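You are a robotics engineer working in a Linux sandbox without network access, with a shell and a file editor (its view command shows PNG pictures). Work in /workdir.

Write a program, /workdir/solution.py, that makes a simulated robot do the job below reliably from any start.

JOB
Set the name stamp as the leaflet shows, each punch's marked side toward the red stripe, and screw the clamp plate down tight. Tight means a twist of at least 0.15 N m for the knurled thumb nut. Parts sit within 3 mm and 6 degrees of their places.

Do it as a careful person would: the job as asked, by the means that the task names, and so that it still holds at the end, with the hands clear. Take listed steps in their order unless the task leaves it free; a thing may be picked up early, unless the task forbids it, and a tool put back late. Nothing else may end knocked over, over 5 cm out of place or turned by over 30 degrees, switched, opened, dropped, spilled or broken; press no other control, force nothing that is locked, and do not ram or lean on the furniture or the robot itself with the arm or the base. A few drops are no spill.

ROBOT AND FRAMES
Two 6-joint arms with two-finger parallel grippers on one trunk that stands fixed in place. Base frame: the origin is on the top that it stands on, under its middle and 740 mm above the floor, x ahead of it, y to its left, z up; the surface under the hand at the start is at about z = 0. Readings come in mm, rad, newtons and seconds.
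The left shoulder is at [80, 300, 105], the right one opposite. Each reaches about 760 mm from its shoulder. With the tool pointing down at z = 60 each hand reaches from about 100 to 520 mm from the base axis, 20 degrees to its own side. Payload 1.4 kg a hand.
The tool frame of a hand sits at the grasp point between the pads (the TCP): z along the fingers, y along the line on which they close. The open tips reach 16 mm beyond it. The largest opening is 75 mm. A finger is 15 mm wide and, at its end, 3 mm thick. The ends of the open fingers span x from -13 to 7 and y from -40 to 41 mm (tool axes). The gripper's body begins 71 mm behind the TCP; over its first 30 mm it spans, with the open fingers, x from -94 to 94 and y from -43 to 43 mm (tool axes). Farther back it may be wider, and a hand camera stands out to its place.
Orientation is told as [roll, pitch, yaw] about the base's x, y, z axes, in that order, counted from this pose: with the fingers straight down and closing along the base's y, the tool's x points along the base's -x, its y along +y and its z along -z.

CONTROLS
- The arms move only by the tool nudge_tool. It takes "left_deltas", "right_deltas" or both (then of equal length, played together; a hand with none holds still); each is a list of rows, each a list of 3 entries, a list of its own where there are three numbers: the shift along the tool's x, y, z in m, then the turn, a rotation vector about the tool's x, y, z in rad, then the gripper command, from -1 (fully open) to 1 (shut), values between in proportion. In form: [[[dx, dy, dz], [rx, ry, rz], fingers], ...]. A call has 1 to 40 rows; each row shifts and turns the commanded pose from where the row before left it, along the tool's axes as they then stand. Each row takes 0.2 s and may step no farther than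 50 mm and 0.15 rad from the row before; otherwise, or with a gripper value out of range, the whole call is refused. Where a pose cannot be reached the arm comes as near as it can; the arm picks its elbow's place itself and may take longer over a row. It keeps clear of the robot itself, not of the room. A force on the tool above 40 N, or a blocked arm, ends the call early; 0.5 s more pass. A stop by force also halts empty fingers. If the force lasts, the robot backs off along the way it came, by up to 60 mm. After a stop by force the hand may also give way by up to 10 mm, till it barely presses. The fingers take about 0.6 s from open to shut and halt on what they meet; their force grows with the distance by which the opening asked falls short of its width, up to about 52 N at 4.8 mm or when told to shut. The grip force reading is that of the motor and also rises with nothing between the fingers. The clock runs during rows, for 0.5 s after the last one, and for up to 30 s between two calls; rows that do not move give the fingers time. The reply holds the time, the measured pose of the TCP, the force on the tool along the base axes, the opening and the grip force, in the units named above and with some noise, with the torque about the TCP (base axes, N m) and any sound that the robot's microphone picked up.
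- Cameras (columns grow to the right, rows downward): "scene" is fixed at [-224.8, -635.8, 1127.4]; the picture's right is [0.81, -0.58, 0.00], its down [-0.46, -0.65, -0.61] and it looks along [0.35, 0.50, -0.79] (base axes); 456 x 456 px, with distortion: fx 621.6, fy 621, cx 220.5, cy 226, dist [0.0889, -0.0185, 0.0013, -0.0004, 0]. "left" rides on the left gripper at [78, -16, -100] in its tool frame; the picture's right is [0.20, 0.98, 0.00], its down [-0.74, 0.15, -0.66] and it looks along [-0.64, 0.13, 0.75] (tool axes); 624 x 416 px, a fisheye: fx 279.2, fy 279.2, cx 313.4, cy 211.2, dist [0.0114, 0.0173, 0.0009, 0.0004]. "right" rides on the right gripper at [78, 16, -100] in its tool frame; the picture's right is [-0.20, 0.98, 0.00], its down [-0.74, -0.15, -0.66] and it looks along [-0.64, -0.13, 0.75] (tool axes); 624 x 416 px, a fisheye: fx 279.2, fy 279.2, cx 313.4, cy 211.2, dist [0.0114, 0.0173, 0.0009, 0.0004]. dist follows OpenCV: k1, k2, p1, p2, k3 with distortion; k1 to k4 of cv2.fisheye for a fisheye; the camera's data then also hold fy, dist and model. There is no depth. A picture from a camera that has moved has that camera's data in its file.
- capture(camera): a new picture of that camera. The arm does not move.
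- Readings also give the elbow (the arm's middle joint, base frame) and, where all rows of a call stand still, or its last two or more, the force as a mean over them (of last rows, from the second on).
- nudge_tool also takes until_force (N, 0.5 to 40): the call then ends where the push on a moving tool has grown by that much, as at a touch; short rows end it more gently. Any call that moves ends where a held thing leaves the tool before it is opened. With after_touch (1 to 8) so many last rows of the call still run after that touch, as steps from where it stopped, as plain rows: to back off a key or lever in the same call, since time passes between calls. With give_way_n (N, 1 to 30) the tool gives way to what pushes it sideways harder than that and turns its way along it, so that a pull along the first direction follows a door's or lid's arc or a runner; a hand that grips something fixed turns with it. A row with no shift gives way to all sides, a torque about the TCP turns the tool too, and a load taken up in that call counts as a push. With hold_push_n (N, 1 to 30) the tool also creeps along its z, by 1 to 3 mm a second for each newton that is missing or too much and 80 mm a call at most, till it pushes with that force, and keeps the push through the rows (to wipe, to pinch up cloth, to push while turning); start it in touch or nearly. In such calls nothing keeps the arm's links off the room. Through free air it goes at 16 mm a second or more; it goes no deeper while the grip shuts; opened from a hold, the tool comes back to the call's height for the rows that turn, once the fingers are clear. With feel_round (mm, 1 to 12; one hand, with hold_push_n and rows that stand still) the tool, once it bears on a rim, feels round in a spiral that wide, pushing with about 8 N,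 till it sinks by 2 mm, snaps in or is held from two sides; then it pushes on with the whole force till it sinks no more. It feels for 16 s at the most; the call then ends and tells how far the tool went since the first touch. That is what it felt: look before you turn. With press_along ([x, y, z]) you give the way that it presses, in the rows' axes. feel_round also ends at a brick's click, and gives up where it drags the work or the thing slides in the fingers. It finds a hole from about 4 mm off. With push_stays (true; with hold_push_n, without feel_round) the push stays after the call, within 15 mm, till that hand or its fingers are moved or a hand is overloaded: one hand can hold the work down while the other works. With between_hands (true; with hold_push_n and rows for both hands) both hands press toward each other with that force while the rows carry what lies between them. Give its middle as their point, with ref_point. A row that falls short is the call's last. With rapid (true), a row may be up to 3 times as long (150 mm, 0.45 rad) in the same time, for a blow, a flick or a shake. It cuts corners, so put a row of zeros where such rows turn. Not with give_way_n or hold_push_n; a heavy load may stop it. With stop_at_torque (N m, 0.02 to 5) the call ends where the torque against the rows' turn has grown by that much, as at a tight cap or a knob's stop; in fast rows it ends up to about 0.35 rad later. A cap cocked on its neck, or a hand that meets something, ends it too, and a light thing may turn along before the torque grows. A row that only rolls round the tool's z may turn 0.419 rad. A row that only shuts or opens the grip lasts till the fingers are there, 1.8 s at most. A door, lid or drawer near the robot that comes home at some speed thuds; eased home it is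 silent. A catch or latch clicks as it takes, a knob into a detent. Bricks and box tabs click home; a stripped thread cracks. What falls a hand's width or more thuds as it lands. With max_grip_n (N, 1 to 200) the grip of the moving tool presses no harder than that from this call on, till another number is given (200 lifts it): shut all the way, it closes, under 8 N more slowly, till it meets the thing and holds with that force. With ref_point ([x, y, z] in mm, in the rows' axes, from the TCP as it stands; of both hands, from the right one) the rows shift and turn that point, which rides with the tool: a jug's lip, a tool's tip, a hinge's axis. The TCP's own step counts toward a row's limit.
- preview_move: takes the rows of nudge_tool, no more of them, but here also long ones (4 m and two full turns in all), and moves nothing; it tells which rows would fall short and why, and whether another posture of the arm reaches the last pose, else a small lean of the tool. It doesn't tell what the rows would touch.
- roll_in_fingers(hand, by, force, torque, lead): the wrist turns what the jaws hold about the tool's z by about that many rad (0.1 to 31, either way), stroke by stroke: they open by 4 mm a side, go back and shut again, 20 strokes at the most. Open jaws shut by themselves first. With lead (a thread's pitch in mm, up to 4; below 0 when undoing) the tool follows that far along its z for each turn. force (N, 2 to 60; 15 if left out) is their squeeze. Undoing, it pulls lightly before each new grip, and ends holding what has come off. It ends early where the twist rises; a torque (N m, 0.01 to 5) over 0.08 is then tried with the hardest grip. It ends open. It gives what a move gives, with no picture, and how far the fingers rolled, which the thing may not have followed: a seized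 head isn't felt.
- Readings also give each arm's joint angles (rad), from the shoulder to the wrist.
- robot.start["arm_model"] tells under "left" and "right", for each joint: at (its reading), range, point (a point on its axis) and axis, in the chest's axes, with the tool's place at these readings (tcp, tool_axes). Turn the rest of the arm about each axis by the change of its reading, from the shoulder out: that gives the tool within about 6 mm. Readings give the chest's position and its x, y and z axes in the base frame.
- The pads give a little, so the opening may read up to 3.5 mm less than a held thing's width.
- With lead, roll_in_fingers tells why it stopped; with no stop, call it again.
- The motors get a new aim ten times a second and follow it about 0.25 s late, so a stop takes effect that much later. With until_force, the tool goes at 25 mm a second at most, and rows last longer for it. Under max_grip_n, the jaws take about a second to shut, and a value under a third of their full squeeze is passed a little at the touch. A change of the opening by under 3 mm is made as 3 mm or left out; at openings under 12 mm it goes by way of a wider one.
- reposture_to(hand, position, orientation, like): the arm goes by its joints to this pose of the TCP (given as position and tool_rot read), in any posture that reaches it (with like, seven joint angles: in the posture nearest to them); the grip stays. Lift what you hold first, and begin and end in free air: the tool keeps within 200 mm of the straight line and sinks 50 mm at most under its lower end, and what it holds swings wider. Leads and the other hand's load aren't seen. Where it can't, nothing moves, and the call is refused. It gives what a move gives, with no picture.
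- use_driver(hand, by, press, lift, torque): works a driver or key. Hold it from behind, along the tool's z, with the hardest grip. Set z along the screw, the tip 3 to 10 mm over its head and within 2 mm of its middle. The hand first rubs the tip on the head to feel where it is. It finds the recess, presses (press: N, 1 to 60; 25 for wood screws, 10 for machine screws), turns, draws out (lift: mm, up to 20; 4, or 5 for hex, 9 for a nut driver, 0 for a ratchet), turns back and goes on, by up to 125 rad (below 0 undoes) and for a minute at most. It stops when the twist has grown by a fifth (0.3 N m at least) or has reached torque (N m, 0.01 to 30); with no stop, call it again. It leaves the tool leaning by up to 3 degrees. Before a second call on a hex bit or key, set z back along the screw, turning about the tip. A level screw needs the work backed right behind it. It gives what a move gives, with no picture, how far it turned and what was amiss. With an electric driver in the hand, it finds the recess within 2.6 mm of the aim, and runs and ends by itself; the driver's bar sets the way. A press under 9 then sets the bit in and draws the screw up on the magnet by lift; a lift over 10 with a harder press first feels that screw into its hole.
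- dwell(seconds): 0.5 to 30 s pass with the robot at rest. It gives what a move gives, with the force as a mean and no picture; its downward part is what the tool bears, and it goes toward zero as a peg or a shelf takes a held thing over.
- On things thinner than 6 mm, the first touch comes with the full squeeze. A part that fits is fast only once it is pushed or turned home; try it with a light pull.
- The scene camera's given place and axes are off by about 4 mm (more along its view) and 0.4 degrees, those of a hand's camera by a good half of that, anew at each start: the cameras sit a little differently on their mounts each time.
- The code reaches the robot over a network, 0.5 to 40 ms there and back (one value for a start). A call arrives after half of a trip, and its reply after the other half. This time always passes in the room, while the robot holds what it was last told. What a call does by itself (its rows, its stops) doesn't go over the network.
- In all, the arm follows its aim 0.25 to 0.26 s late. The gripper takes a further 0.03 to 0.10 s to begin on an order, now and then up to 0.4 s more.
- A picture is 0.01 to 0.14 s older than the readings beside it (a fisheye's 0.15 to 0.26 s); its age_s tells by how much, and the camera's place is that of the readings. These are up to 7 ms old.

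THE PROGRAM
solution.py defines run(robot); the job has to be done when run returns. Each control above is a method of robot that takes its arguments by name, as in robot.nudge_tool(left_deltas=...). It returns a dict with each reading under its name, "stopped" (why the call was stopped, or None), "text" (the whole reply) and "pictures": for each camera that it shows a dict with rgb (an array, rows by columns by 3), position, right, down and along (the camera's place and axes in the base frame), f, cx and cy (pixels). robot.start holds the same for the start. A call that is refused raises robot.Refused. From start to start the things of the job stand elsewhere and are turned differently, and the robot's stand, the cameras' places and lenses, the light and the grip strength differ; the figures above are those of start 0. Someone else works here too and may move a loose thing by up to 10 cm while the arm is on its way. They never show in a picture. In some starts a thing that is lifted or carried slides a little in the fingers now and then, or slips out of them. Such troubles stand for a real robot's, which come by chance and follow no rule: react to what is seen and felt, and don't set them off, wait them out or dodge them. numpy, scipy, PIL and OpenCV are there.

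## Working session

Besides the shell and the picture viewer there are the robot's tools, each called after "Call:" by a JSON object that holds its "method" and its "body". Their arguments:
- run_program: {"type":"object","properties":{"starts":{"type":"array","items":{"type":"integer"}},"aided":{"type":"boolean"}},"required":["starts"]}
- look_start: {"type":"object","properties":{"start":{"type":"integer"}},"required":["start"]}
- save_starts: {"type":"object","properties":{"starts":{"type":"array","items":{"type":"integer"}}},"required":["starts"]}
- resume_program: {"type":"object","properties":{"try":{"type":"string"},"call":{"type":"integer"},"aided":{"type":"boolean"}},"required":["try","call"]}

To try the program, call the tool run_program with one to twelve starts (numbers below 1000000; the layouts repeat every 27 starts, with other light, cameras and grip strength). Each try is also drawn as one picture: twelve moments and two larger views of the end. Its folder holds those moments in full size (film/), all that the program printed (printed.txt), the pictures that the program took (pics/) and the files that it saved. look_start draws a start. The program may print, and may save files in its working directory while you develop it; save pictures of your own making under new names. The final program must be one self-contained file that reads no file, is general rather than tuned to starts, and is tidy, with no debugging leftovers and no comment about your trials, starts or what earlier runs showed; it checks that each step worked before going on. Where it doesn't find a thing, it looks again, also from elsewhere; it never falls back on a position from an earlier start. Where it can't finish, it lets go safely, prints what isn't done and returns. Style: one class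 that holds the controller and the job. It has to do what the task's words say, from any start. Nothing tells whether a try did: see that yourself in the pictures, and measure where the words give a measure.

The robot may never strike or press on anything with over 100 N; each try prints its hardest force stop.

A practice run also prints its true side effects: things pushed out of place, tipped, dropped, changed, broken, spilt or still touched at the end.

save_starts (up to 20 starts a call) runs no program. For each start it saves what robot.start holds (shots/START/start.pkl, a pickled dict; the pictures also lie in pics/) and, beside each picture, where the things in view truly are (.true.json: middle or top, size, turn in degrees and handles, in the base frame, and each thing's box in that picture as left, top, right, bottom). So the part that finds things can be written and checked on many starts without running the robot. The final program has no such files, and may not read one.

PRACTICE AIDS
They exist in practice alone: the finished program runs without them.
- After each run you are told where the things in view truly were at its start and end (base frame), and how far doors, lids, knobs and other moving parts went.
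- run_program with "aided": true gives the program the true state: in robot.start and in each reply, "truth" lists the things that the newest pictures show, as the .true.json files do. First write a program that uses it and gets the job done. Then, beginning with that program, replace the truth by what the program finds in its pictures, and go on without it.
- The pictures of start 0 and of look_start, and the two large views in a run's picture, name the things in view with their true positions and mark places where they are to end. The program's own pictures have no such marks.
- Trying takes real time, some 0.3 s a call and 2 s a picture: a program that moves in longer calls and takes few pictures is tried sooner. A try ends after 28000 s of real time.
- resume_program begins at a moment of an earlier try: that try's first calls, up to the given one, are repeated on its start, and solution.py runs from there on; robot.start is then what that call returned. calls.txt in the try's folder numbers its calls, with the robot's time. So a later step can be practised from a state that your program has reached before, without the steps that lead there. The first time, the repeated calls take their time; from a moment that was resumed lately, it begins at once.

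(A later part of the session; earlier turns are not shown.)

Call:
{"method": "run_program", "body": {"starts": [89,90,91,92,94,96,101,103,106], "aided": true}}

```text
start 89: the program ran to its end; ended at 1215 s after 614 calls; force stops 0; side effects: none; picture: runs/027_start89/film.png
truly, at the start (base frame, mm): letter punch middle [221.0, -192.0, 25.0], turned -116.0 degrees; letter punch middle [315.0, 137.0, 25.0], turned -145.0 degrees; letter punch middle [270.0, 430.0, 25.0], turned -78.0 degrees; letter punch middle [447.0, 165.0, 25.0], turned -163.0 degrees; letter punch middle [262.0, -78.0, 25.0], turned 8.0 degrees; letter punch middle [443.0, 43.0, 25.0], turned -66.0 degrees; letter punch middle [429.0, -151.0, 25.0], turned 18.0 degrees; letter punch middle [498.0, 426.0, 25.0], turned -45.0 degrees; letter punch middle [395.0, -25.0, 25.0], turned -51.0 degrees; letter punch middle [285.0, 337.0, 25.0], turned -2.0 degrees; letter punch middle [528.0, 224.0, 8.0], turned -135.0 degrees; letter punch middle [173.0, -141.0, 16.0], turned -83.0 degrees; letter punch middle [442.0, 127.0, 25.0], turned 102.0 degrees; clamp plate middle [260.0, 150.0, 22.0], turned -90.0 degrees; knurled thumb nut middle [459.0, 236.0, 14.0], turned 65.0 degrees; knurled thumb nut middle [458.0, -23.0, 14.0], turned 76.0 degrees
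truly, at the end (base frame, mm): letter punch middle [389.0, 84.0, 31.0], turned -90.0 degrees; letter punch middle [389.0, 102.0, 31.0], turned -90.0 degrees; letter punch middle [389.0, 122.0, 31.0], turned -90.0 degrees; letter punch middle [389.0, 141.0, 31.0], turned -89.0 degrees; letter punch middle [389.0, 160.0, 31.0], turned -90.0 degrees; letter punch middle [359.0, 188.0, 31.0], turned -90.0 degrees; letter punch middle [389.0, 198.0, 31.0], turned -90.0 degrees; letter punch middle [389.0, 217.0, 31.0], turned -90.0 degrees; letter punch middle [359.0, 112.0, 31.0], turned -90.0 degrees; letter punch middle [359.0, 131.0, 31.0], turned -90.0 degrees; letter punch middle [359.0, 150.0, 31.0], turned -90.0 degrees; letter punch middle [359.0, 169.0, 31.0], turned -90.0 degrees; letter punch middle [389.0, 179.0, 31.0], turned -90.0 degrees; clamp plate middle [374.0, 150.0, 30.0], turned -90.0 degrees; knurled thumb nut middle [374.0, 262.0, 38.0], turned -95.0 degrees; knurled thumb nut middle [374.0, 38.0, 38.0], turned -37.0 degrees
Trouble with punch 2 of line 1: stopped in row 7 (left hand): the held thing left the tool; the commanded pose is now the measured one.

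start 90: the program ran to its end; ended at 1163 s after 624 calls; force stops 0; side effects: none; picture: runs/027_start90/film.png
truly, at the start (base frame, mm): letter punch middle [102.0, -155.0, 8.0], turned -95.0 degrees; letter punch middle [394.0, 111.0, 25.0], turned -9.0 degrees; letter punch middle [144.0, -75.0, 25.0], turned -147.0 degrees; letter punch middle [450.0, -27.0, 25.0], turned 7.0 degrees; letter punch middle [138.0, 50.0, 25.0], turned 170.0 degrees; letter punch middle [258.0, 200.0, 25.0], turned 140.0 degrees; letter punch middle [330.0, -339.0, 25.0], turned -80.0 degrees; letter punch middle [305.0, 294.0, 25.0], turned -73.0 degrees; letter punch middle [452.0, -113.0, 25.0], turned -37.0 degrees; letter punch middle [161.0, 198.0, 25.0], turned 144.0 degrees; letter punch middle [423.0, 36.0, 25.0], turned -86.0 degrees; letter punch middle [185.0, -338.0, 25.0], turned -90.0 degrees; letter punch middle [296.0, 155.0, 25.0], turned 122.0 degrees; clamp plate middle [210.0, 0.0, 22.0], turned -90.0 degrees; knurled thumb nut middle [386.0, 225.0, 14.0], turned -97.0 degrees; knurled thumb nut middle [403.0, -155.0, 14.0], turned 107.0 degrees
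truly, at the end (base frame, mm): letter punch middle [340.0, -66.0, 31.0], turned -90.0 degrees; letter punch middle [340.0, -48.0, 31.0], turned -90.0 degrees; letter punch middle [340.0, -29.0, 31.0], turned -90.0 degrees; letter punch middle [340.0, -10.0, 31.0], turned -90.0 degrees; letter punch middle [340.0, 10.0, 31.0], turned -90.0 degrees; letter punch middle [340.0, 28.0, 31.0], turned -90.0 degrees; letter punch middle [340.0, 48.0, 31.0], turned -90.0 degrees; letter punch middle [340.0, 67.0, 31.0], turned -90.0 degrees; letter punch middle [310.0, -38.0, 31.0], turned -90.0 degrees; letter punch middle [310.0, -19.0, 31.0], turned -90.0 degrees; letter punch middle [310.0, 0.0, 31.0], turned -90.0 degrees; letter punch middle [310.0, 19.0, 31.0], turned -90.0 degrees; letter punch middle [310.0, 38.0, 31.0], turned -90.0 degrees; clamp plate middle [325.0, 0.0, 30.0], turned -90.0 degrees; knurled thumb nut middle [325.0, 112.0, 38.0], turned 51.0 degrees; knurled thumb nut middle [325.0, -112.0, 38.0], turned 111.0 degrees
Trouble with punch 3 of line 1: the punch is no longer where it was seen.

start 91: the program ran to its end; ended at 1215 s after 649 calls; force stops 0; side effects: none; picture: runs/027_start91/film.png
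truly, at the start (base frame, mm): letter punch middle [186.0, -157.0, 25.0], turned 12.0 degrees; letter punch middle [495.0, 323.0, 25.0], turned 75.0 degrees; letter punch middle [159.0, 297.0, 16.0], turned -13.0 degrees; letter punch middle [494.0, 258.0, 25.0], turned 82.0 degrees; letter punch middle [152.0, 95.0, 8.0], turned -68.0 degrees; letter punch middle [383.0, 316.0, 25.0], turned 39.0 degrees; letter punch middle [452.0, -175.0, 25.0], turned 134.0 degrees; letter punch middle [403.0, 443.0, 25.0], turned -123.0 degrees; letter punch middle [430.0, -116.0, 25.0], turned -100.0 degrees; letter punch middle [204.0, 125.0, 25.0], turned 109.0 degrees; letter punch middle [490.0, 225.0, 25.0], turned 135.0 degrees; letter punch middle [199.0, -67.0, 25.0], turned -136.0 degrees; letter punch middle [435.0, -21.0, 25.0], turned -154.0 degrees; clamp plate middle [260.0, 100.0, 22.0], turned -90.0 degrees; knurled thumb nut middle [447.0, 28.0, 14.0], turned 92.0 degrees; knurled thumb nut middle [438.0, 112.0, 14.0], turned -135.0 degrees
truly, at the end (base frame, mm): letter punch middle [389.0, 34.0, 31.0], turned -90.0 degrees; letter punch middle [389.0, 53.0, 31.0], turned -90.0 degrees; letter punch middle [389.0, 72.0, 31.0], turned -90.0 degrees; letter punch middle [360.0, 82.0, 31.0], turned -91.0 degrees; letter punch middle [359.0, 101.0, 31.0], turned -90.0 degrees; letter punch middle [389.0, 129.0, 31.0], turned -90.0 degrees; letter punch middle [389.0, 148.0, 31.0], turned -90.0 degrees; letter punch middle [389.0, 110.0, 31.0], turned -90.0 degrees; letter punch middle [359.0, 62.0, 31.0], turned -90.0 degrees; letter punch middle [389.0, 91.0, 31.0], turned -90.0 degrees; letter punch middle [389.0, 167.0, 31.0], turned -89.0 degrees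; letter punch middle [359.0, 120.0, 31.0], turned -90.0 degrees; letter punch middle [359.0, 139.0, 31.0], turned -90.0 degrees; clamp plate middle [375.0, 101.0, 30.0], turned -90.0 degrees; knurled thumb nut middle [374.0, -12.0, 38.0], turned 154.0 degrees; knurled thumb nut middle [375.0, 212.0, 38.0], turned -118.0 degrees

start 92: the program ran to its end; ended at 153 s after 81 calls; force stops 0; side effects: none; picture: runs/027_start92/film.png
truly, at the start (base frame, mm): letter punch middle [145.0, -215.0, 8.0], turned -103.0 degrees; letter punch middle [336.0, 217.0, 25.0], turned 15.0 degrees; letter punch middle [206.0, 91.0, 25.0], turned 153.0 degrees; letter punch middle [341.0, 252.0, 25.0], turned 168.0 degrees; letter punch middle [188.0, -145.0, 25.0], turned 146.0 degrees; letter punch middle [437.0, -1.0, 25.0], turned -106.0 degrees; letter punch middle [431.0, -269.0, 25.0], turned -179.0 degrees; letter punch middle [348.0, 407.0, 25.0], turned -115.0 degrees; letter punch middle [453.0, -83.0, 25.0], turned 175.0 degrees; letter punch middle [262.0, 384.0, 25.0], turned -19.0 degrees; letter punch middle [452.0, 67.0, 25.0], turned 74.0 degrees; letter punch middle [232.0, -286.0, 25.0], turned -135.0 degrees; letter punch middle [498.0, 110.0, 25.0], turned 9.0 degrees; clamp plate middle [260.0, 50.0, 22.0], turned -90.0 degrees; knurled thumb nut middle [501.0, 51.0, 14.0], turned 52.0 degrees; knurled thumb nut middle [486.0, -19.0, 14.0], turned 7.0 degrees
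truly, at the end (base frame, mm): letter punch middle [145.0, -215.0, 8.0], turned -103.0 degrees; letter punch middle [336.0, 217.0, 25.0], turned 15.0 degrees; letter punch middle [206.0, 91.0, 25.0], turned 153.0 degrees; letter punch middle [341.0, 252.0, 25.0], turned 168.0 degrees; letter punch middle [188.0, -145.0, 25.0], turned 146.0 degrees; letter punch middle [437.0, -1.0, 25.0], turned -106.0 degrees; letter punch middle [431.0, -269.0, 25.0], turned -179.0 degrees; letter punch middle [348.0, 407.0, 25.0], turned -115.0 degrees; letter punch middle [262.0, 384.0, 25.0], turned -19.0 degrees; letter punch middle [452.0, 67.0, 25.0], turned 74.0 degrees; letter punch middle [232.0, -286.0, 25.0], turned -135.0 degrees; letter punch middle [498.0, 110.0, 25.0], turned 9.0 degrees; clamp plate middle [260.0, 50.0, 22.0], turned -90.0 degrees; knurled thumb nut middle [501.0, 51.0, 14.0], turned 52.0 degrees; spare punch middle [326.0, -178.0, 25.0], turned -93.0 degrees; spare punch middle [326.0, -130.0, 25.0], turned -84.0 degrees
Trouble with punch 1 of line 1: it found no way there; nothing moved.
Trouble with punch 1 of line 1: it found no way there; nothing moved.
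Trouble with punch 1 of line 1: it found no way there; nothing moved.
Trouble with punch 1 of line 1: it found no way there; nothing moved.
Trouble with punch 1 of line 1: it found no way there; nothing moved.
Trouble with punch 1 of line 1: it found no way there; nothing moved.
Trouble with punch 1 of line 1: it found no way there; nothing moved.
Trouble with punch 1 of line 1: it found no way there; nothing moved.
Trouble with clearing the hands: it found no way there; nothing moved.
Trouble with clearing the hands: it found no way there; nothing moved.
Trouble with clearing the hands: it found no way there; nothing moved.
Trouble with clearing the hands: it found no way there; nothing moved.
Not done: punch 1 of line 1, punch 2 of line 1, punch 3 of line 1, punch 4 of line 1, punch 5 of line 1, punch 6 of line 1, punch 7 of line 1, punch 8 of line 1, punch 1 of line 2, punch 2 of line 2, punch 3 of line 2, punch 4 of line 2, punch 5 of line 2, the clamp plate, the left nut, the right nut.

start 94: the program ran to its end; ended at 1219 s after 644 calls; force stops 0; side effects: none; picture: runs/027_start94/film.png
truly, at the start (base frame, mm): letter punch middle [237.0, -168.0, 25.0], turned 51.0 degrees; letter punch middle [256.0, 148.0, 25.0], turned -82.0 degrees; letter punch middle [140.0, 109.0, 25.0], turned 144.0 degrees; letter punch middle [395.0, 115.0, 25.0], turned -152.0 degrees; letter punch middle [113.0, 40.0, 16.0], turned -57.0 degrees; letter punch middle [384.0, 186.0, 25.0], turned -31.0 degrees; letter punch middle [405.0, -297.0, 25.0], turned -56.0 degrees; letter punch middle [269.0, 290.0, 25.0], turned -150.0 degrees; letter punch middle [424.0, -70.0, 25.0], turned 129.0 degrees; letter punch middle [167.0, 211.0, 25.0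], turned -157.0 degrees; letter punch middle [451.0, 124.0, 25.0], turned -102.0 degrees; letter punch middle [105.0, -30.0, 8.0], turned -97.0 degrees; letter punch middle [378.0, -25.0, 25.0], turned 177.0 degrees; clamp plate middle [210.0, 0.0, 22.0], turned -90.0 degrees; knurled thumb nut middle [450.0, 52.0, 14.0], turned 10.0 degrees; knurled thumb nut middle [439.0, -228.0, 14.0], turned -101.0 degrees
truly, at the end (base frame, mm): letter punch middle [339.0, -66.0, 31.0], turned -90.0 degrees; letter punch middle [339.0, -47.0, 31.0], turned -90.0 degrees; letter punch middle [339.0, -28.0, 31.0], turned -90.0 degrees; letter punch middle [340.0, -9.0, 31.0], turned -90.0 degrees; letter punch middle [340.0, 10.0, 31.0], turned -91.0 degrees; letter punch middle [310.0, 19.0, 31.0], turned -90.0 degrees; letter punch middle [340.0, 48.0, 31.0], turned -90.0 degrees; letter punch middle [310.0, 0.0, 31.0], turned -90.0 degrees; letter punch middle [310.0, -38.0, 31.0], turned -90.0 degrees; letter punch middle [310.0, -18.0, 31.0], turned -90.0 degrees; letter punch middle [340.0, 67.0, 31.0], turned -91.0 degrees; letter punch middle [310.0, 38.0, 31.0], turned -91.0 degrees; letter punch middle [340.0, 29.0, 31.0], turned -90.0 degrees; clamp plate middle [325.0, 1.0, 30.0], turned -90.0 degrees; knurled thumb nut middle [325.0, 112.0, 38.0], turned 98.0 degrees; knurled thumb nut middle [324.0, -112.0, 38.0], turned -88.0 degrees

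start 96: the program ran to its end; ended at 914 s after 505 calls; force stops 0; side effects: none; picture: runs/027_start96/film.png
truly, at the start (base frame, mm): letter punch middle [226.0, -211.0, 25.0], turned -122.0 degrees; letter punch middle [497.0, 178.0, 25.0], turned 152.0 degrees; letter punch middle [186.0, 227.0, 25.0], turned 98.0 degrees; letter punch middle [478.0, 87.0, 25.0], turned 159.0 degrees; letter punch middle [237.0, -305.0, 25.0], turned -104.0 degrees; letter punch middle [301.0, 216.0, 25.0], turned -5.0 degrees; letter punch middle [388.0, -319.0, 25.0], turned 7.0 degrees; letter punch middle [394.0, 308.0, 25.0], turned -144.0 degrees; letter punch middle [317.0, 28.0, 25.0], turned 55.0 degrees; letter punch middle [210.0, 326.0, 25.0], turned 24.0 degrees; letter punch middle [462.0, 213.0, 25.0], turned 61.0 degrees; letter punch middle [162.0, -279.0, 8.0], turned 145.0 degrees; letter punch middle [498.0, -131.0, 25.0], turned -175.0 degrees; clamp plate middle [260.0, 50.0, 22.0], turned -90.0 degrees; knurled thumb nut middle [443.0, 21.0, 14.0], turned 66.0 degrees; knurled thumb nut middle [436.0, 123.0, 14.0], turned -11.0 degrees
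truly, at the end (base frame, mm): letter punch middle [456.0, -37.0, 25.0], turned 91.0 degrees; letter punch middle [497.0, 178.0, 25.0], turned 152.0 degrees; letter punch middle [186.0, 227.0, 25.0], turned 98.0 degrees; letter punch middle [478.0, 87.0, 25.0], turned 159.0 degrees; letter punch middle [237.0, -305.0, 25.0], turned -104.0 degrees; letter punch middle [301.0, 216.0, 25.0], turned -5.0 degrees; letter punch middle [388.0, -319.0, 25.0], turned 8.0 degrees; letter punch middle [394.0, 308.0, 25.0], turned -144.0 degrees; letter punch middle [317.0, 28.0, 25.0], turned 55.0 degrees; letter punch middle [210.0, 326.0, 25.0], turned 24.0 degrees; letter punch middle [462.0, 213.0, 25.0], turned 61.0 degrees; letter punch middle [162.0, -279.0, 8.0], turned 145.0 degrees; letter punch middle [498.0, -131.0, 25.0], turned -175.0 degrees; clamp plate middle [260.0, 50.0, 22.0], turned -90.0 degrees; knurled thumb nut middle [443.0, 21.0, 14.0], turned 66.0 degrees; knurled thumb nut middle [436.0, 123.0, 14.0], turned -11.0 degrees
Trouble with punch 1 of line 1: the punch does not go into its pocket.
Trouble with punch 1 of line 1: the punch does not go into its pocket.
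Trouble with punch 1 of line 1: the punch does not go into its pocket.
Trouble with punch 1 of line 1: the punch does not go into its pocket.
Trouble with punch 1 of line 1: the punch does not go into its pocket.
Trouble with punch 1 of line 1: the punch does not go into its pocket.
Trouble with punch 1 of line 1: the punch does not go into its pocket.
Trouble with punch 1 of line 1: the punch does not go into its pocket.
Not done: punch 1 of line 1, punch 2 of line 1, punch 3 of line 1, punch 4 of line 1, punch 5 of line 1, punch 6 of line 1, punch 7 of line 1, punch 8 of line 1, punch 1 of line 2, punch 2 of line 2, punch 3 of line 2, punch 4 of line 2, punch 5 of line 2, the clamp plate, the left nut, the right nut.

start 101: the program ran to its end; ended at 1294 s after 654 calls; force stops 0; side effects: none; picture: runs/027_start101/film.png
truly, at the start (base frame, mm): letter punch middle [232.0, -313.0, 25.0], turned -91.0 degrees; letter punch middle [498.0, 151.0, 25.0], turned 175.0 degrees; letter punch middle [165.0, 268.0, 16.0], turned 28.0 degrees; letter punch middle [342.0, 257.0, 25.0], turned 91.0 degrees; letter punch middle [155.0, 74.0, 8.0], turned 4.0 degrees; letter punch middle [312.0, 192.0, 25.0], turned 110.0 degrees; letter punch middle [494.0, -253.0, 25.0], turned -168.0 degrees; letter punch middle [438.0, 288.0, 25.0], turned 12.0 degrees; letter punch middle [485.0, -177.0, 25.0], turned -137.0 degrees; letter punch middle [161.0, 140.0, 16.0], turned 93.0 degrees; letter punch middle [436.0, 146.0, 25.0], turned 84.0 degrees; letter punch middle [144.0, -205.0, 8.0], turned -80.0 degrees; letter punch middle [441.0, -62.0, 25.0], turned -117.0 degrees; clamp plate middle [260.0, 50.0, 22.0], turned -90.0 degrees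; knurled thumb nut middle [498.0, 215.0, 14.0], turned -138.0 degrees; knurled thumb nut middle [450.0, 79.0, 14.0], turned 10.0 degrees
truly, at the end (base frame, mm): letter punch middle [390.0, -17.0, 31.0], turned -90.0 degrees; letter punch middle [390.0, 3.0, 31.0], turned -90.0 degrees; letter punch middle [390.0, 22.0, 31.0], turned -90.0 degrees; letter punch middle [390.0, 41.0, 31.0], turned -90.0 degrees; letter punch middle [360.0, 50.0, 31.0], turned -90.0 degrees; letter punch middle [360.0, 69.0, 31.0], turned -89.0 degrees; letter punch middle [390.0, 98.0, 31.0], turned -91.0 degrees; letter punch middle [390.0, 59.0, 31.0], turned -90.0 degrees; letter punch middle [360.0, 12.0, 31.0], turned -91.0 degrees; letter punch middle [360.0, 31.0, 31.0], turned -91.0 degrees; letter punch middle [390.0, 117.0, 31.0], turned -90.0 degrees; letter punch middle [360.0, 88.0, 31.0], turned -89.0 degrees; letter punch middle [390.0, 79.0, 31.0], turned -90.0 degrees; clamp plate middle [304.0, 47.0, 20.0], turned -89.0 degrees; knurled thumb nut middle [498.0, 215.0, 14.0], turned -138.0 degrees; knurled thumb nut middle [450.0, 79.0, 14.0], turned 10.0 degrees
Trouble with the clamp plate: stopped in row 6 (left hand): the held thing left the tool; the commanded pose is now the measured one.
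Trouble with the clamp plate: the plate can't be reached.
Trouble with the clamp plate: the plate can't be reached.
Trouble with the clamp plate: the plate can't be reached.
Trouble with the clamp plate: the plate can't be reached.
Trouble with the clamp plate: the plate can't be reached.
Trouble with the clamp plate: the plate can't be reached.
Trouble with the clamp plate: the plate can't be reached.
Not done: the clamp plate, the left nut, the right nut.

start 103: the program ran to its end; ended at 1122 s after 608 calls; force stops 0; side effects: none; picture: runs/027_start103/film.png
truly, at the start (base frame, mm): letter punch middle [291.0, -217.0, 25.0], turned 117.0 degrees; letter punch middle [504.0, 355.0, 25.0], turned -72.0 degrees; letter punch middle [200.0, 243.0, 25.0], turned -22.0 degrees; letter punch middle [462.0, 306.0, 25.0], turned -74.0 degrees; letter punch middle [208.0, 167.0, 25.0], turned -104.0 degrees; letter punch middle [495.0, 116.0, 25.0], turned 0.0 degrees; letter punch middle [471.0, -97.0, 25.0], turned 66.0 degrees; letter punch middle [479.0, 432.0, 25.0], turned -169.0 degrees; letter punch middle [441.0, 91.0, 25.0], turned -51.0 degrees; letter punch middle [148.0, 467.0, 8.0], turned 161.0 degrees; letter punch middle [316.0, 285.0, 25.0], turned 91.0 degrees; letter punch middle [175.0, -69.0, 16.0], turned 90.0 degrees; letter punch middle [311.0, 164.0, 25.0], turned -148.0 degrees; clamp plate middle [260.0, 150.0, 22.0], turned -90.0 degrees; knurled thumb nut middle [467.0, 207.0, 14.0], turned -129.0 degrees; knurled thumb nut middle [423.0, -31.0, 14.0], turned 4.0 degrees
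truly, at the end (base frame, mm): letter punch middle [389.0, 84.0, 31.0], turned -90.0 degrees; letter punch middle [389.0, 102.0, 31.0], turned -90.0 degrees; letter punch middle [389.0, 122.0, 31.0], turned -89.0 degrees; letter punch middle [389.0, 141.0, 31.0], turned -90.0 degrees; letter punch middle [359.0, 150.0, 31.0], turned -90.0 degrees; letter punch middle [359.0, 188.0, 31.0], turned -91.0 degrees; letter punch middle [389.0, 198.0, 31.0], turned -91.0 degrees; letter punch middle [389.0, 217.0, 31.0], turned -90.0 degrees; letter punch middle [359.0, 112.0, 31.0], turned -90.0 degrees; letter punch middle [359.0, 131.0, 31.0], turned -90.0 degrees; letter punch middle [389.0, 160.0, 31.0], turned -90.0 degrees; letter punch middle [359.0, 169.0, 31.0], turned -89.0 degrees; letter punch middle [389.0, 179.0, 31.0], turned -90.0 degrees; clamp plate middle [374.0, 149.0, 30.0], turned -90.0 degrees; knurled thumb nut middle [374.0, 262.0, 38.0], turned -132.0 degrees; knurled thumb nut middle [374.0, 38.0, 38.0], turned 93.0 degrees

start 106: the program ran to its end; ended at 1425 s after 717 calls; force stops 0; side effects: none; picture: runs/027_start106/film.png
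truly, at the start (base frame, mm): letter punch middle [271.0, -275.0, 25.0], turned 113.0 degrees; letter punch middle [521.0, 105.0, 8.0], turned 83.0 degrees; letter punch middle [196.0, 389.0, 25.0], turned -165.0 degrees; letter punch middle [492.0, 223.0, 25.0], turned 55.0 degrees; letter punch middle [210.0, -275.0, 25.0], turned 148.0 degrees; letter punch middle [383.0, 282.0, 25.0], turned 67.0 degrees; letter punch middle [502.0, -203.0, 25.0], turned -154.0 degrees; letter punch middle [378.0, 364.0, 25.0], turned 53.0 degrees; letter punch middle [486.0, -74.0, 25.0], turned 117.0 degrees; letter punch middle [271.0, 385.0, 25.0], turned 157.0 degrees; letter punch middle [313.0, 199.0, 25.0], turned -21.0 degrees; letter punch middle [152.0, -128.0, 8.0], turned 70.0 degrees; letter punch middle [444.0, 2.0, 25.0], turned -86.0 degrees; clamp plate middle [260.0, 50.0, 22.0], turned -90.0 degrees; knurled thumb nut middle [437.0, 278.0, 14.0], turned -142.0 degrees; knurled thumb nut middle [475.0, -34.0, 14.0], turned -88.0 degrees
truly, at the end (base frame, mm): letter punch middle [390.0, -16.0, 31.0], turned -90.0 degrees; letter punch middle [390.0, 3.0, 31.0], turned -90.0 degrees; letter punch middle [390.0, 22.0, 31.0], turned -90.0 degrees; letter punch middle [390.0, 41.0, 31.0], turned -90.0 degrees; letter punch middle [360.0, 51.0, 31.0], turned -90.0 degrees; letter punch middle [360.0, 70.0, 31.0], turned -90.0 degrees; letter punch middle [390.0, 98.0, 31.0], turned -90.0 degrees; letter punch middle [390.0, 117.0, 31.0], turned -90.0 degrees; letter punch middle [360.0, 12.0, 31.0], turned -90.0 degrees; letter punch middle [360.0, 31.0, 31.0], turned -90.0 degrees; letter punch middle [390.0, 60.0, 31.0], turned -90.0 degrees; letter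 punch middle [360.0, 89.0, 31.0], turned -90.0 degrees; letter punch middle [390.0, 79.0, 31.0], turned -90.0 degrees; clamp plate middle [375.0, 51.0, 30.0], turned -90.0 degrees; knurled thumb nut middle [375.0, 162.0, 38.0], turned -175.0 degrees; knurled thumb nut middle [375.0, -62.0, 38.0], turned -166.0 degrees
Trouble with the right nut: stopped in row 9 (right hand): the held thing left the tool; the commanded pose is now the measured one.
```

```bash
cd /workdir; cat runs/027_start92/log.txt | cut -c1-260 | head -60; tail -30 runs/027_start92/calls.txt | cut -c1-300
```

```text
0 0 == the survey of the table real 0 cpu 1 MB 119
7 10    view left sure 0.91 624 [ -5.39  -5.08 -13.63  -0.65   2.24   0.29]
16 30    view right sure 0.94 446 [10.44 -1.84  1.58 -0.79  0.49  1.59]
52 111 leaflet [201.3 -12. ] 0.0
52 111 strays punch [([-198.0, -264.0], 57)]
52 111   examine punch [-197.82 -264.39   15.  ] 3 match 0.51 rival 0.30 free 0.52 [-184.72 -268.14   10.42] [-0.96  0.22 -0.16] [-184.86 -268.13   10.25] [-0.97  0.21 -0.14]
52 111 strays nut [([140.0, -70.0], 146), ([156.0, 1.0], 193)]
52 111   examine nut [139.92 -69.78  19.9 ] 3 match 0.77 rival 0.00 free 0.77 [140.99 -68.94   9.2 ] [0. 0. 1.] [140.99 -68.94   9.2 ] [0. 0. 1.]
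52 111   examine nut [156.3    0.73  16.9 ] 3 match 0.70 rival 0.00 free 0.70 [155.79   1.39   9.2 ] [0. 0. 1.] [155.79   1.39   9.2 ] [0. 0. 1.]
52 111   mark I [ -8.99 166.93] -1 0.61138827 0.57
52 111   mark S [-113.07 -336.03] 1 0.38594726 0.66
52 111   mark H [  85.93 -319.1 ] -1 0.2983471 0.55
52 111   mark S [152.72  60.22] -1 0.23108168 0.37
52 111 things R(-83,334) A(3,357) I(-9,167) R(-4,202) A(107,17) S(-113,-336) K(-19,-276) A(-157,-195) H(86,-319) B(108,-133) E(-19,-180) L(-19,-228) S(92,-51) V(-139,41) S(153,60) punch~(-185,-268) nut(141,-69) nut(156,1)
52 111 == punch 1 of line 1 real 107 cpu 18 MB 313
52 111   plan punch [-185. -268.] 49.7 right -112.5 4.5 -> [ -88. -242.] [-0.63  0.76 -0.16] 2 94
55 126   !! right hand out of reach, approached as far as the arm can: row 18 (row 18: the arm would meet the robot's body; short by 4.0 mm and 0.087 rad)
56 126 TROUBLE punch 1 of line 1 it found no way there; nothing moved
56 126 == punch 1 of line 1 real 121 cpu 22 MB 337
56 126   plan punch [-185. -268.] 47.1 right -105.0 4.5 -> [ -85. -182.] [-0.86  0.49 -0.16] 2 75
59 126 TROUBLE punch 1 of line 1 it found no way there; nothing moved
59 126 == punch 1 of line 1 real 127 cpu 26 MB 337
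59 126   plan punch [-185. -268.] 48.5 right -105.0 4.5 -> [ -77. -178.] [-0.86  0.49 -0.16] 2 80
62 126 TROUBLE punch 1 of line 1 it found no way there; nothing moved
62 126 == punch 1 of line 1 real 132 cpu 30 MB 337
62 126   plan punch [-185. -268.] 49.4 right -105.0 4.5 -> [ -85. -178.] [-0.86  0.49 -0.16] 2 83
65 126 TROUBLE punch 1 of line 1 it found no way there; nothing moved
65 126 == punch 1 of line 1 real 139 cpu 33 MB 337
65 126   plan punch [-185. -268.] 52.8 right -112.5 4.5 -> [ -72. -242.] [-0.63  0.76 -0.16] 2 83
68 126 TROUBLE punch 1 of line 1 it found no way there; nothing moved
68 126 == punch 1 of line 1 real 146 cpu 37 MB 337
68 126   plan punch [-185. -268.] 54.5 right -105.0 3.0 -> [ -85. -238.] [-0.86  0.49 -0.16] 2 86
71 126 TROUBLE punch 1 of line 1 it found no way there; nothing moved
71 126 == punch 1 of line 1 real 152 cpu 41 MB 337
71 126   plan punch [-185. -268.] 57.0 right -112.5 6.0 -> [ -84. -242.] [-0.63  0.76 -0.16] 2 86
74 126 TROUBLE punch 1 of line 1 it found no way there; nothing moved
74 126 == punch 1 of line 1 real 160 cpu 45 MB 337
74 126   plan punch [-185. -268.] 47.1 right -112.5 4.5 -> [ -85. -182.] [-0.86  0.49 -0.16] 2 63
77 126 TROUBLE punch 1 of line 1 it found no way there; nothing moved
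77 126 == clearing the hands real 167 cpu 49 MB 337
78 126 TROUBLE clearing the hands it found no way there; nothing moved
78 126 == clearing the hands real 167 cpu 49 MB 337
79 126 TROUBLE clearing the hands it found no way there; nothing moved
79 126 == clearing the hands real 167 cpu 49 MB 337
80 126 TROUBLE clearing the hands it found no way there; nothing moved
80 126 == clearing the hands real 167 cpu 49 MB 337
81 126 TROUBLE clearing the hands it found no way there; nothing moved
81 126 END real 167 cpu 49
40 79.3 s nudge_tool
41 79.4 s capture
42 84.7 s nudge_tool
43 84.8 s capture
44 89.3 s nudge_tool
45 89.3 s capture
46 95.8 s nudge_tool
47 95.8 s capture
48 98.6 s nudge_tool
49 98.7 s capture
50 104.2 s nudge_tool
51 110.9 s nudge_tool
52 110.9 s capture
53 121.0 s preview_move
54 121.1 s preview_move
55 125.5 s nudge_tool
56 129.2 s preview_move
57 129.2 s preview_move
58 132.8 s preview_move
59 132.8 s preview_move
60 136.7 s preview_move
61 136.7 s preview_move
62 140.5 s preview_move
63 140.6 s preview_move
64 144.5 s preview_move
65 144.6 s preview_move
66 148.6 s preview_move
67 148.7 s preview_move
68 152.2 s preview_move
69 152.2 s preview_move
```

```bash
cd /workdir && cat runs/027_start96/log.txt | cut -c1-220 | head -70
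```

```text
0 0 == the survey of the table real 0 cpu 1 MB 119
7 10    view left sure 0.92 606 [ 8.1   3.27 -1.29 -0.07  1.    3.06]
14 27    view right sure 0.93 620 [-6.7   5.01 -1.2   0.3   0.42 -4.04]
16 30    view right sure 0.95 440 [ 1.91  2.82  4.82 -0.94  0.09  0.81]
56 112 leaflet [179.3 -50. ] 0.0
56 112 strays punch [([-179.0, -328.0], 86)]
56 112   examine punch [-179.35 -327.6    15.  ] 3 match 0.49 rival 0.28 free 0.50 [-166.85 -327.96    7.5 ] [-1.   -0.05  0.  ] [-167.52 -327.83    6.85] [-1.   -0.06  0.02]
56 112 strays nut [([91.0, 74.0], 134), ([98.0, -28.0], 141)]
56 112   examine nut [90.85 73.87 19.9 ] 3 match 0.81 rival 0.00 free 0.81 [90.89 73.21  9.2 ] [0. 0. 1.] [91.22 73.55  9.12] [-0.03 -0.04  1.  ]
56 112   examine nut [ 97.83 -28.17  19.9 ] 3 match 0.79 rival 0.00 free 0.80 [ 98.07 -29.04   9.2 ] [0. 0. 1.] [ 98.06 -29.26   9.31] [-0.01  0.03  1.  ]
56 112   mark S [-44.01 166.07] -1 0.24618325 0.53
56 112 things R(-135,276) A(117,164) V(-155,182) S(-44,166) A(-108,-355) K(-19,-276) D(-119,-261) H(43,-369) L(-19,-228) E(-19,-180) B(-28,-22) S(153,-181) R(133,37) A(49,258) I(152,128) L(-135,-264) punch~(-167,-328) nu
56 112 == punch 1 of line 1 real 118 cpu 20 MB 329
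56 112   plan D [-119. -261.] inf direct left -135.0 0.0
56 112   rescue D [-119.18 -261.05   31.2 ] 2.3 right 340.0250448735353 -5.0 0.0 10.077760965504053
59 121    measure letter D [-0.25  0.1   0.    0.    0.   -0.64] 0.98
61 125    at grasp [ 0.01  0.89  0.04 -0.21 -0.22  0.08]
62 126    holds 14.1 [ 0.6   0.33  1.4  -0.03  0.29  0.09]
67 140    put [-0.48 -1.54 -0.11]
71 145 strays punch [([-80.0, -234.0], 45)]
73 147   examine punch [ -79.78 -234.     24.2 ] 2 match 0.51 rival 0.40 free 0.51 [ -80.5 -234.1    9.2] [0. 0. 1.] [ -80.5 -234.1    9.2] [0. 0. 1.]
73 147 strays nut []
73 147 things R(-135,276) A(117,164) V(-155,182) S(-44,166) A(-108,-355) K(-19,-276) H(43,-369) L(-19,-228) E(-19,-180) B(-28,-22) S(153,-181) R(133,37) A(49,258) I(152,128) L(-135,-264) punch~(-167,-328) nut(91,73) nut(
73 147   plan punch [-167. -328.] inf direct left -135.0 0.0
73 147   plan punch [ -81. -234.] 14.7 right 5.0 0.0 -> [ -80. -172.] [0. 0. 1.] 1 1
77 156    measure outline punch None [ 1.05 -0.53  0.    0.    0.   -0.33] 0.6
79 160    at grasp [-0.49  0.44 -0.94  0.04 -0.09  0.01]
80 161    holds 14.1 [-0.15 -0.03 -0.07  0.04 -0.1   0.01]
85 173    put [-1.22  0.24 -0.13]
89 179 strays punch [([-83.0, -181.0], 16), ([-78.0, -164.0], 34)]
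91 181 strays nut []
91 181 things R(-135,276) A(117,164) V(-155,182) S(-44,166) A(-108,-355) K(-19,-276) H(43,-369) L(-19,-228) E(-19,-180) B(-28,-22) S(153,-181) R(133,37) A(49,258) I(152,128) L(-135,-264) punch~(-167,-328) nut(91,73) nut(
91 181   plan D [ -82. -172.] 2.6 direct right 15.0 0.0
94 184    measure letter D [ 0.25 -0.14  0.    0.    0.   -0.86] 0.85
96 188    at grasp [-0.94  0.45 -0.37 -0.17 -0.18  0.05]
97 190    holds 14.1 [-1.14  0.29 -0.11 -0.17 -0.29  0.05]
104 199    over [3.95 2.27 3.43] [  9.74 -12.1   -0.02]
105 201    dipped [ 3.19  2.38 -2.46] [  9.96 -11.94  -0.  ]
106 203    cornered [-1.17 -0.94 -3.48] [  9.92 -11.77  -0.07]
107 206    upright [-0.85 -1.5   0.6 ] [0.19 0.39 0.05]
108 208    down [-0.64 -1.21 -0.5 ] [0.12 0.38 0.16]
114 216    over [3.26 5.57 3.91] [ 10.2  -11.87  -0.13]
115 218    dipped [ 2.46  4.14 -2.32] [  9.95 -11.9   -0.35]
116 220    cornered [-0.42 -0.07 -2.65] [  9.93 -11.84  -0.32]
117 223    upright [-1.21 -1.05  0.51] [ 0.05  0.36 -0.06]
118 225    down [-0.99 -1.04 -0.72] [0.03 0.36 0.09]
123 233    over [2.16 3.16 3.69] [ 10.14 -11.71  -0.04]
124 234    dipped [ 1.53  1.35 -2.54] [  9.81 -11.62  -0.28]
125 236    cornered [-0.88 -1.32 -2.98] [  9.67 -11.84   0.1 ]
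126 239    upright [-0.64 -1.76  0.8 ] [ 0.04  0.25 -0.07]
127 241    down [-0.5  -1.84 -0.19] [0.23 0.53 0.02]
132 249    over [3.13 4.94 3.6 ] [  9.79 -11.84  -0.21]
133 250    dipped [ 3.67  4.54 -1.81] [  9.98 -11.95  -0.1 ]
134 252    cornered [-0.29  0.45 -3.2 ] [ 10.11 -12.1    0.01]
135 256    upright [-0.92  0.1   1.08] [0.43 0.39 0.05]
136 258    down [-0.74  0.31 -0.11] [0.39 0.7  0.07]
136 258 TROUBLE punch 1 of line 1 the punch does not go into its pocket
136 258 == punch 1 of line 1 real 247 cpu 30 MB 420
142 268    put [-0.23 -0.97  1.09]
144 272   plan D [112. -89.] 2.8 direct right 15.0 0.0
147 273    measure letter D [ 0.15  0.17  0.    0.    0.   12.48] 0.9
150 280    at grasp [-1.18  0.42 -0.41  0.03 -0.24  0.03]
151 281    holds 14.1 [-1.21  0.48 -0.29  0.   -0.24 -0.24]
155 288    over [3.21 3.15 2.72] [  9.85 -12.     0.21]
156 290    dipped [ 2.86  3.78 -0.09] [ 10.12 -11.74  -0.19]
157 292    cornered [-2.15  1.32 -0.12] [ 10.47 -11.27  -0.08]
158 295    upright [-1.34  0.11  2.48] [0.51 0.57 0.04]
159 298    down [-1.38  0.3   2.83] [0.6  0.81 0.15]
164 305    over [3.01 4.73 3.01] [  9.76 -11.76  -0.12]
165 307    dipped [ 2.66  4.82 -2.05] [  9.98 -11.65  -0.22]
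```

```bash
cd /workdir && grep -n "== the clamp" runs/027_start101/log.txt | head -1 | cut -d: -f1 | xargs -I{} sed -n '{},$p' runs/027_start101/log.txt | cut -c1-260 | grep -v "measure letter" | head -40
```

```text
452 907 == the clamp plate real 742 cpu 83 MB 337
456 913   plan plate [-85.   0.] 0.5 direct left 15.0 0.0
460 929    measure plate [ 0.   -0.01  0.    0.    0.   -0.01] 0.96
462 933    at grasp [-0.34 -0.08 -0.75  0.06 -0.07  0.  ]
463 935    holds 55.3 [-0.41  0.11 -0.63 -0.04 -0.08  0.05]
465 937    plate in hand [ 0.04 -0.1  -0.53 -0.12 -0.05 -0.32] 0.86 at [-116.77    3.54   20.73    1.25    0.58   -0.23]
467 941   !! stopped in row 6 (left hand): the held thing left the tool; the commanded pose is now the measured one
467 941 TROUBLE the clamp plate stopped in row 6 (left hand): the held thing left the tool; the commanded pose is now the measured one
467 941 == the clamp plate real 766 cpu 86 MB 337
490 984   find plate 3 [-41.    -1.    19.4    0.     0.     1.99] [-41.38  -3.76  17.51   0.19  14.83   1.35] [0.98 0.99 0.99 0.84 0.84 0.83 0.97 0.99 0.99 0.84 0.84 0.82 0.82 0.99 0.99 0.84 0.84 0.67 0.58 0.98 0.99 0.84 0.84 0.43]
492 989   plan plate [-41.  -4.] inf direct left -30.0 0.0
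492 989 TROUBLE the clamp plate the plate can't be reached
492 989 == the clamp plate real 803 cpu 95 MB 337
518 1047   find plate 3 [-41.    -4.    19.4    0.     0.     1.99] [-41.43  -3.74  17.78   0.21  14.79   1.34] [0.23 0.98 0.98 0.85 0.85 0.21 0.19 0.98 0.98 0.85 0.85 0.18 0.19 0.98 0.98 0.85 0.85 0.18 0.29 0.98 0.98 0.85 0.85 0.29]
522 1055   plan plate [-41.  -4.] inf direct left -30.0 0.0
522 1055 TROUBLE the clamp plate the plate can't be reached
522 1055 == the clamp plate real 850 cpu 105 MB 337
545 1095   find plate 3 [-44.    -4.    19.4    0.     0.     1.99] [-41.45  -3.57  17.78   0.16  15.95   1.32] [0.31 0.98 0.98 0.85 0.85 0.3  0.3  0.98 0.98 0.85 0.85 0.28 0.29 0.98 0.98 0.85 0.86 0.28 0.3  0.88 0.98 0.85 0.71 0.29]
547 1100   plan plate [-41.  -4.] inf direct left -30.0 0.0
547 1100 TROUBLE the clamp plate the plate can't be reached
547 1100 == the clamp plate real 888 cpu 114 MB 337
569 1137   find plate 3 [-41.   -4.   19.4   0.    0.    0. ] [-41.42  -3.35  17.68   0.04  14.94   1.29] [0.45 0.99 0.99 0.84 0.84 0.38 0.45 0.99 0.99 0.84 0.85 0.38 0.46 0.99 0.99 0.84 0.84 0.39 0.2  0.62 0.99 0.84 0.57 0.19]
573 1143   plan plate [-41.  -3.] inf direct left -30.0 0.0
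573 1143 TROUBLE the clamp plate the plate can't be reached
573 1143 == the clamp plate real 925 cpu 122 MB 337
596 1184   find plate 3 [-44.    -4.    19.4    0.     0.     1.99] [-41.35  -3.58  17.79   0.27  14.65   1.31] [0.31 0.98 0.98 0.85 0.85 0.3  0.28 0.98 0.98 0.85 0.85 0.25 0.29 0.98 0.98 0.85 0.85 0.29 0.31 0.88 0.98 0.85 0.72 0.3 ]
598 1188   plan plate [-41.  -4.] inf direct left -30.0 0.0
598 1188 TROUBLE the clamp plate the plate can't be reached
598 1188 == the clamp plate real 962 cpu 132 MB 337
623 1231   find plate 3 [-41.   -4.   19.4   0.    0.    0. ] [-41.42  -3.49  17.71   0.12  14.98   1.32] [0.44 0.99 0.71 0.54 0.84 0.37 0.44 0.99 0.99 0.84 0.84 0.37 0.41 0.99 0.99 0.84 0.84 0.37 0.2  0.65 0.99 0.84 0.58 0.19]
627 1238   plan plate [-41.  -3.] inf direct left -30.0 0.0
627 1238 TROUBLE the clamp plate the plate can't be reached
627 1238 == the clamp plate real 1003 cpu 141 MB 337
650 1278   find plate 3 [-44.    -4.    19.4    0.     0.     1.99] [-41.53  -3.7   17.63   0.17  16.52   1.31] [0.3  0.98 0.98 0.85 0.85 0.3  0.29 0.98 0.98 0.85 0.85 0.29 0.29 0.98 0.98 0.85 0.85 0.28 0.29 0.92 0.98 0.85 0.74 0.3 ]
652 1284   plan plate [-42.  -4.] inf direct left -30.0 0.0
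652 1284 TROUBLE the clamp plate the plate can't be reached
652 1284 == clearing the hands real 1043 cpu 151 MB 337
654 1294 END real 1048 cpu 151
```

```bash
cd /workdir && cat dev/vw.py | head -70; ls runs/027_start96 | head -50; ls runs/027_start101/film
```

```text
import sys,pickle,glob,json,time; sys.path[:0]=['/workdir/dev','/workdir']
from job import *
import cam
from PIL import Image
np.set_printoptions(precision=2,suppress=True,linewidth=220)
class Q(StampSetter):
    def say(s,*a): print(*a)
def load_views(run):
    out={}; f=open(f'/workdir/runs/{run}/views.pkl','rb')
    while True:
        try: r=pickle.load(f); out[r[0]]=r
        except EOFError: return out
def picture(run,n,name):
    caps=[int(l.split()[0]) for l in open(f'/workdir/runs/{run}/calls.txt') if 'capture' in l]
    fs=sorted((f for f in glob.glob(f'/workdir/runs/{run}/pics/*.png') if not f.split('/')[-1].startswith('000')),key=lambda f:int(f.split('/')[-1].split('_')[0]))
    f=fs[caps.index(n)-len(caps)][:-4]; assert f.endswith(name),(f,len(fs),len(caps)); p=json.load(open(f+'.json')); p['rgb']=np.array(Image.open(f+'.png').convert('RGB')); return p
def state(run,k=None):
    fs=sorted(glob.glob(f'/workdir/runs/{run}/ck_*')); f=fs[-1 if k is None else k]
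    j=Q.__new__(Q); j.__dict__.update(pickle.load(open(f,'rb'))); j.patterns=j.letter_patterns(); j.grasps={k:grasps_of(k) for k in OPENING}; j.views=[]; j.rec=load_views(run); j.run=run; return j
def view(j,n):
    _,name,place,tool,gap,truth,base,*g=j.rec[n]; arm=j.arms[name=='right']; arm.gap=gap
    v=j.new_view(picture(j.run,n,name),place,arm); v.tool,v.truth,v.arm,v.n,v.grasp=tool,truth,arm,n,(g or [None])[0]; return v
def crop(v,at,r=45,s=3,pts=(),img=None,text=None):
    u=project(v,np.array([at],float))[0].round().astype(int) if len(at)==3 else np.array(at); u=np.clip(u,0,(623,415))
    im=(255*(v.lens['rgb']/255.)**.7).astype(np.uint8) if img is None else img
    if im.ndim==2: im=np.dstack([np.clip(im,0,255).astype(np.uint8)]*3)
    im=np.pad(im,((r,r),(r,r),(0,0)))[u[1]:u[1]+2*r,u[0]:u[0]+2*r]; im=cv2.resize(im,None,fx=s,fy=s,interpolation=cv2.INTER_CUBIC)
    for P,c in zip(pts,((255,0,0),(0,255,255),(255,255,0))):
        for q in (project(v,P)-u+r+.5)*s: cv2.circle(im,tuple(np.clip(q,-999,9999).astype(int)),0 if s<4 else 1,c,-1)
    cv2.putText(im,text or str(v.n),(3,14),0,.5,(255,255,0),1); return im
def whole(v,pts=(),s=1):
    im=cv2.resize((255*(v.lens['rgb']/255.)**.7).astype(np.uint8),None,fx=s,fy=s,interpolation=cv2.INTER_AREA)
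    for P,c in zip(pts,((255,0,0),(0,255,255),(255,255,0))):
        for q in project(v,P)*s: cv2.circle(im,tuple(np.clip(q,-999,9999).astype(int)),0,c,-1)
    cv2.putText(im,str(v.n),(3,14),0,.5,(255,255,0),1); return im
if __name__=='__main__':
    j=state(sys.argv[1]); ns=[n for n in j.rec if any((int(a.split('-')[0])<=n<=int(a.split('-')[-1])) for a in sys.argv[4:])]
    if sys.argv[2]=='tip': cam.save('a',cam.grid([crop(v,moved(v.tool,[10*Z])[0],70,2) for v in (view(j,n) for n in ns)],int(sys.argv[3])))
    else: cam.save('a',cam.grid([whole(view(j,n),s=float(sys.argv[2])) for n in ns],int(sys.argv[3])))
calls.txt
ck_00_0.pkl
ck_01_56.pkl
ck_02_136.pkl
ck_03_189.pkl
ck_04_238.pkl
ck_05_286.pkl
ck_06_339.pkl
ck_07_391.pkl
ck_08_446.pkl
ck_09_495.pkl
film
film.png
leads.pkl
log.txt
pics
printed.txt
solution.py
views.pkl
00_0s.png
01_37s.png
02_77s.png
03_136s.png
04_190s.png
05_278s.png
06_441s.png
07_612s.png
08_808s.png
09_946s.png
10_1109s.png
11_1294s.png
```

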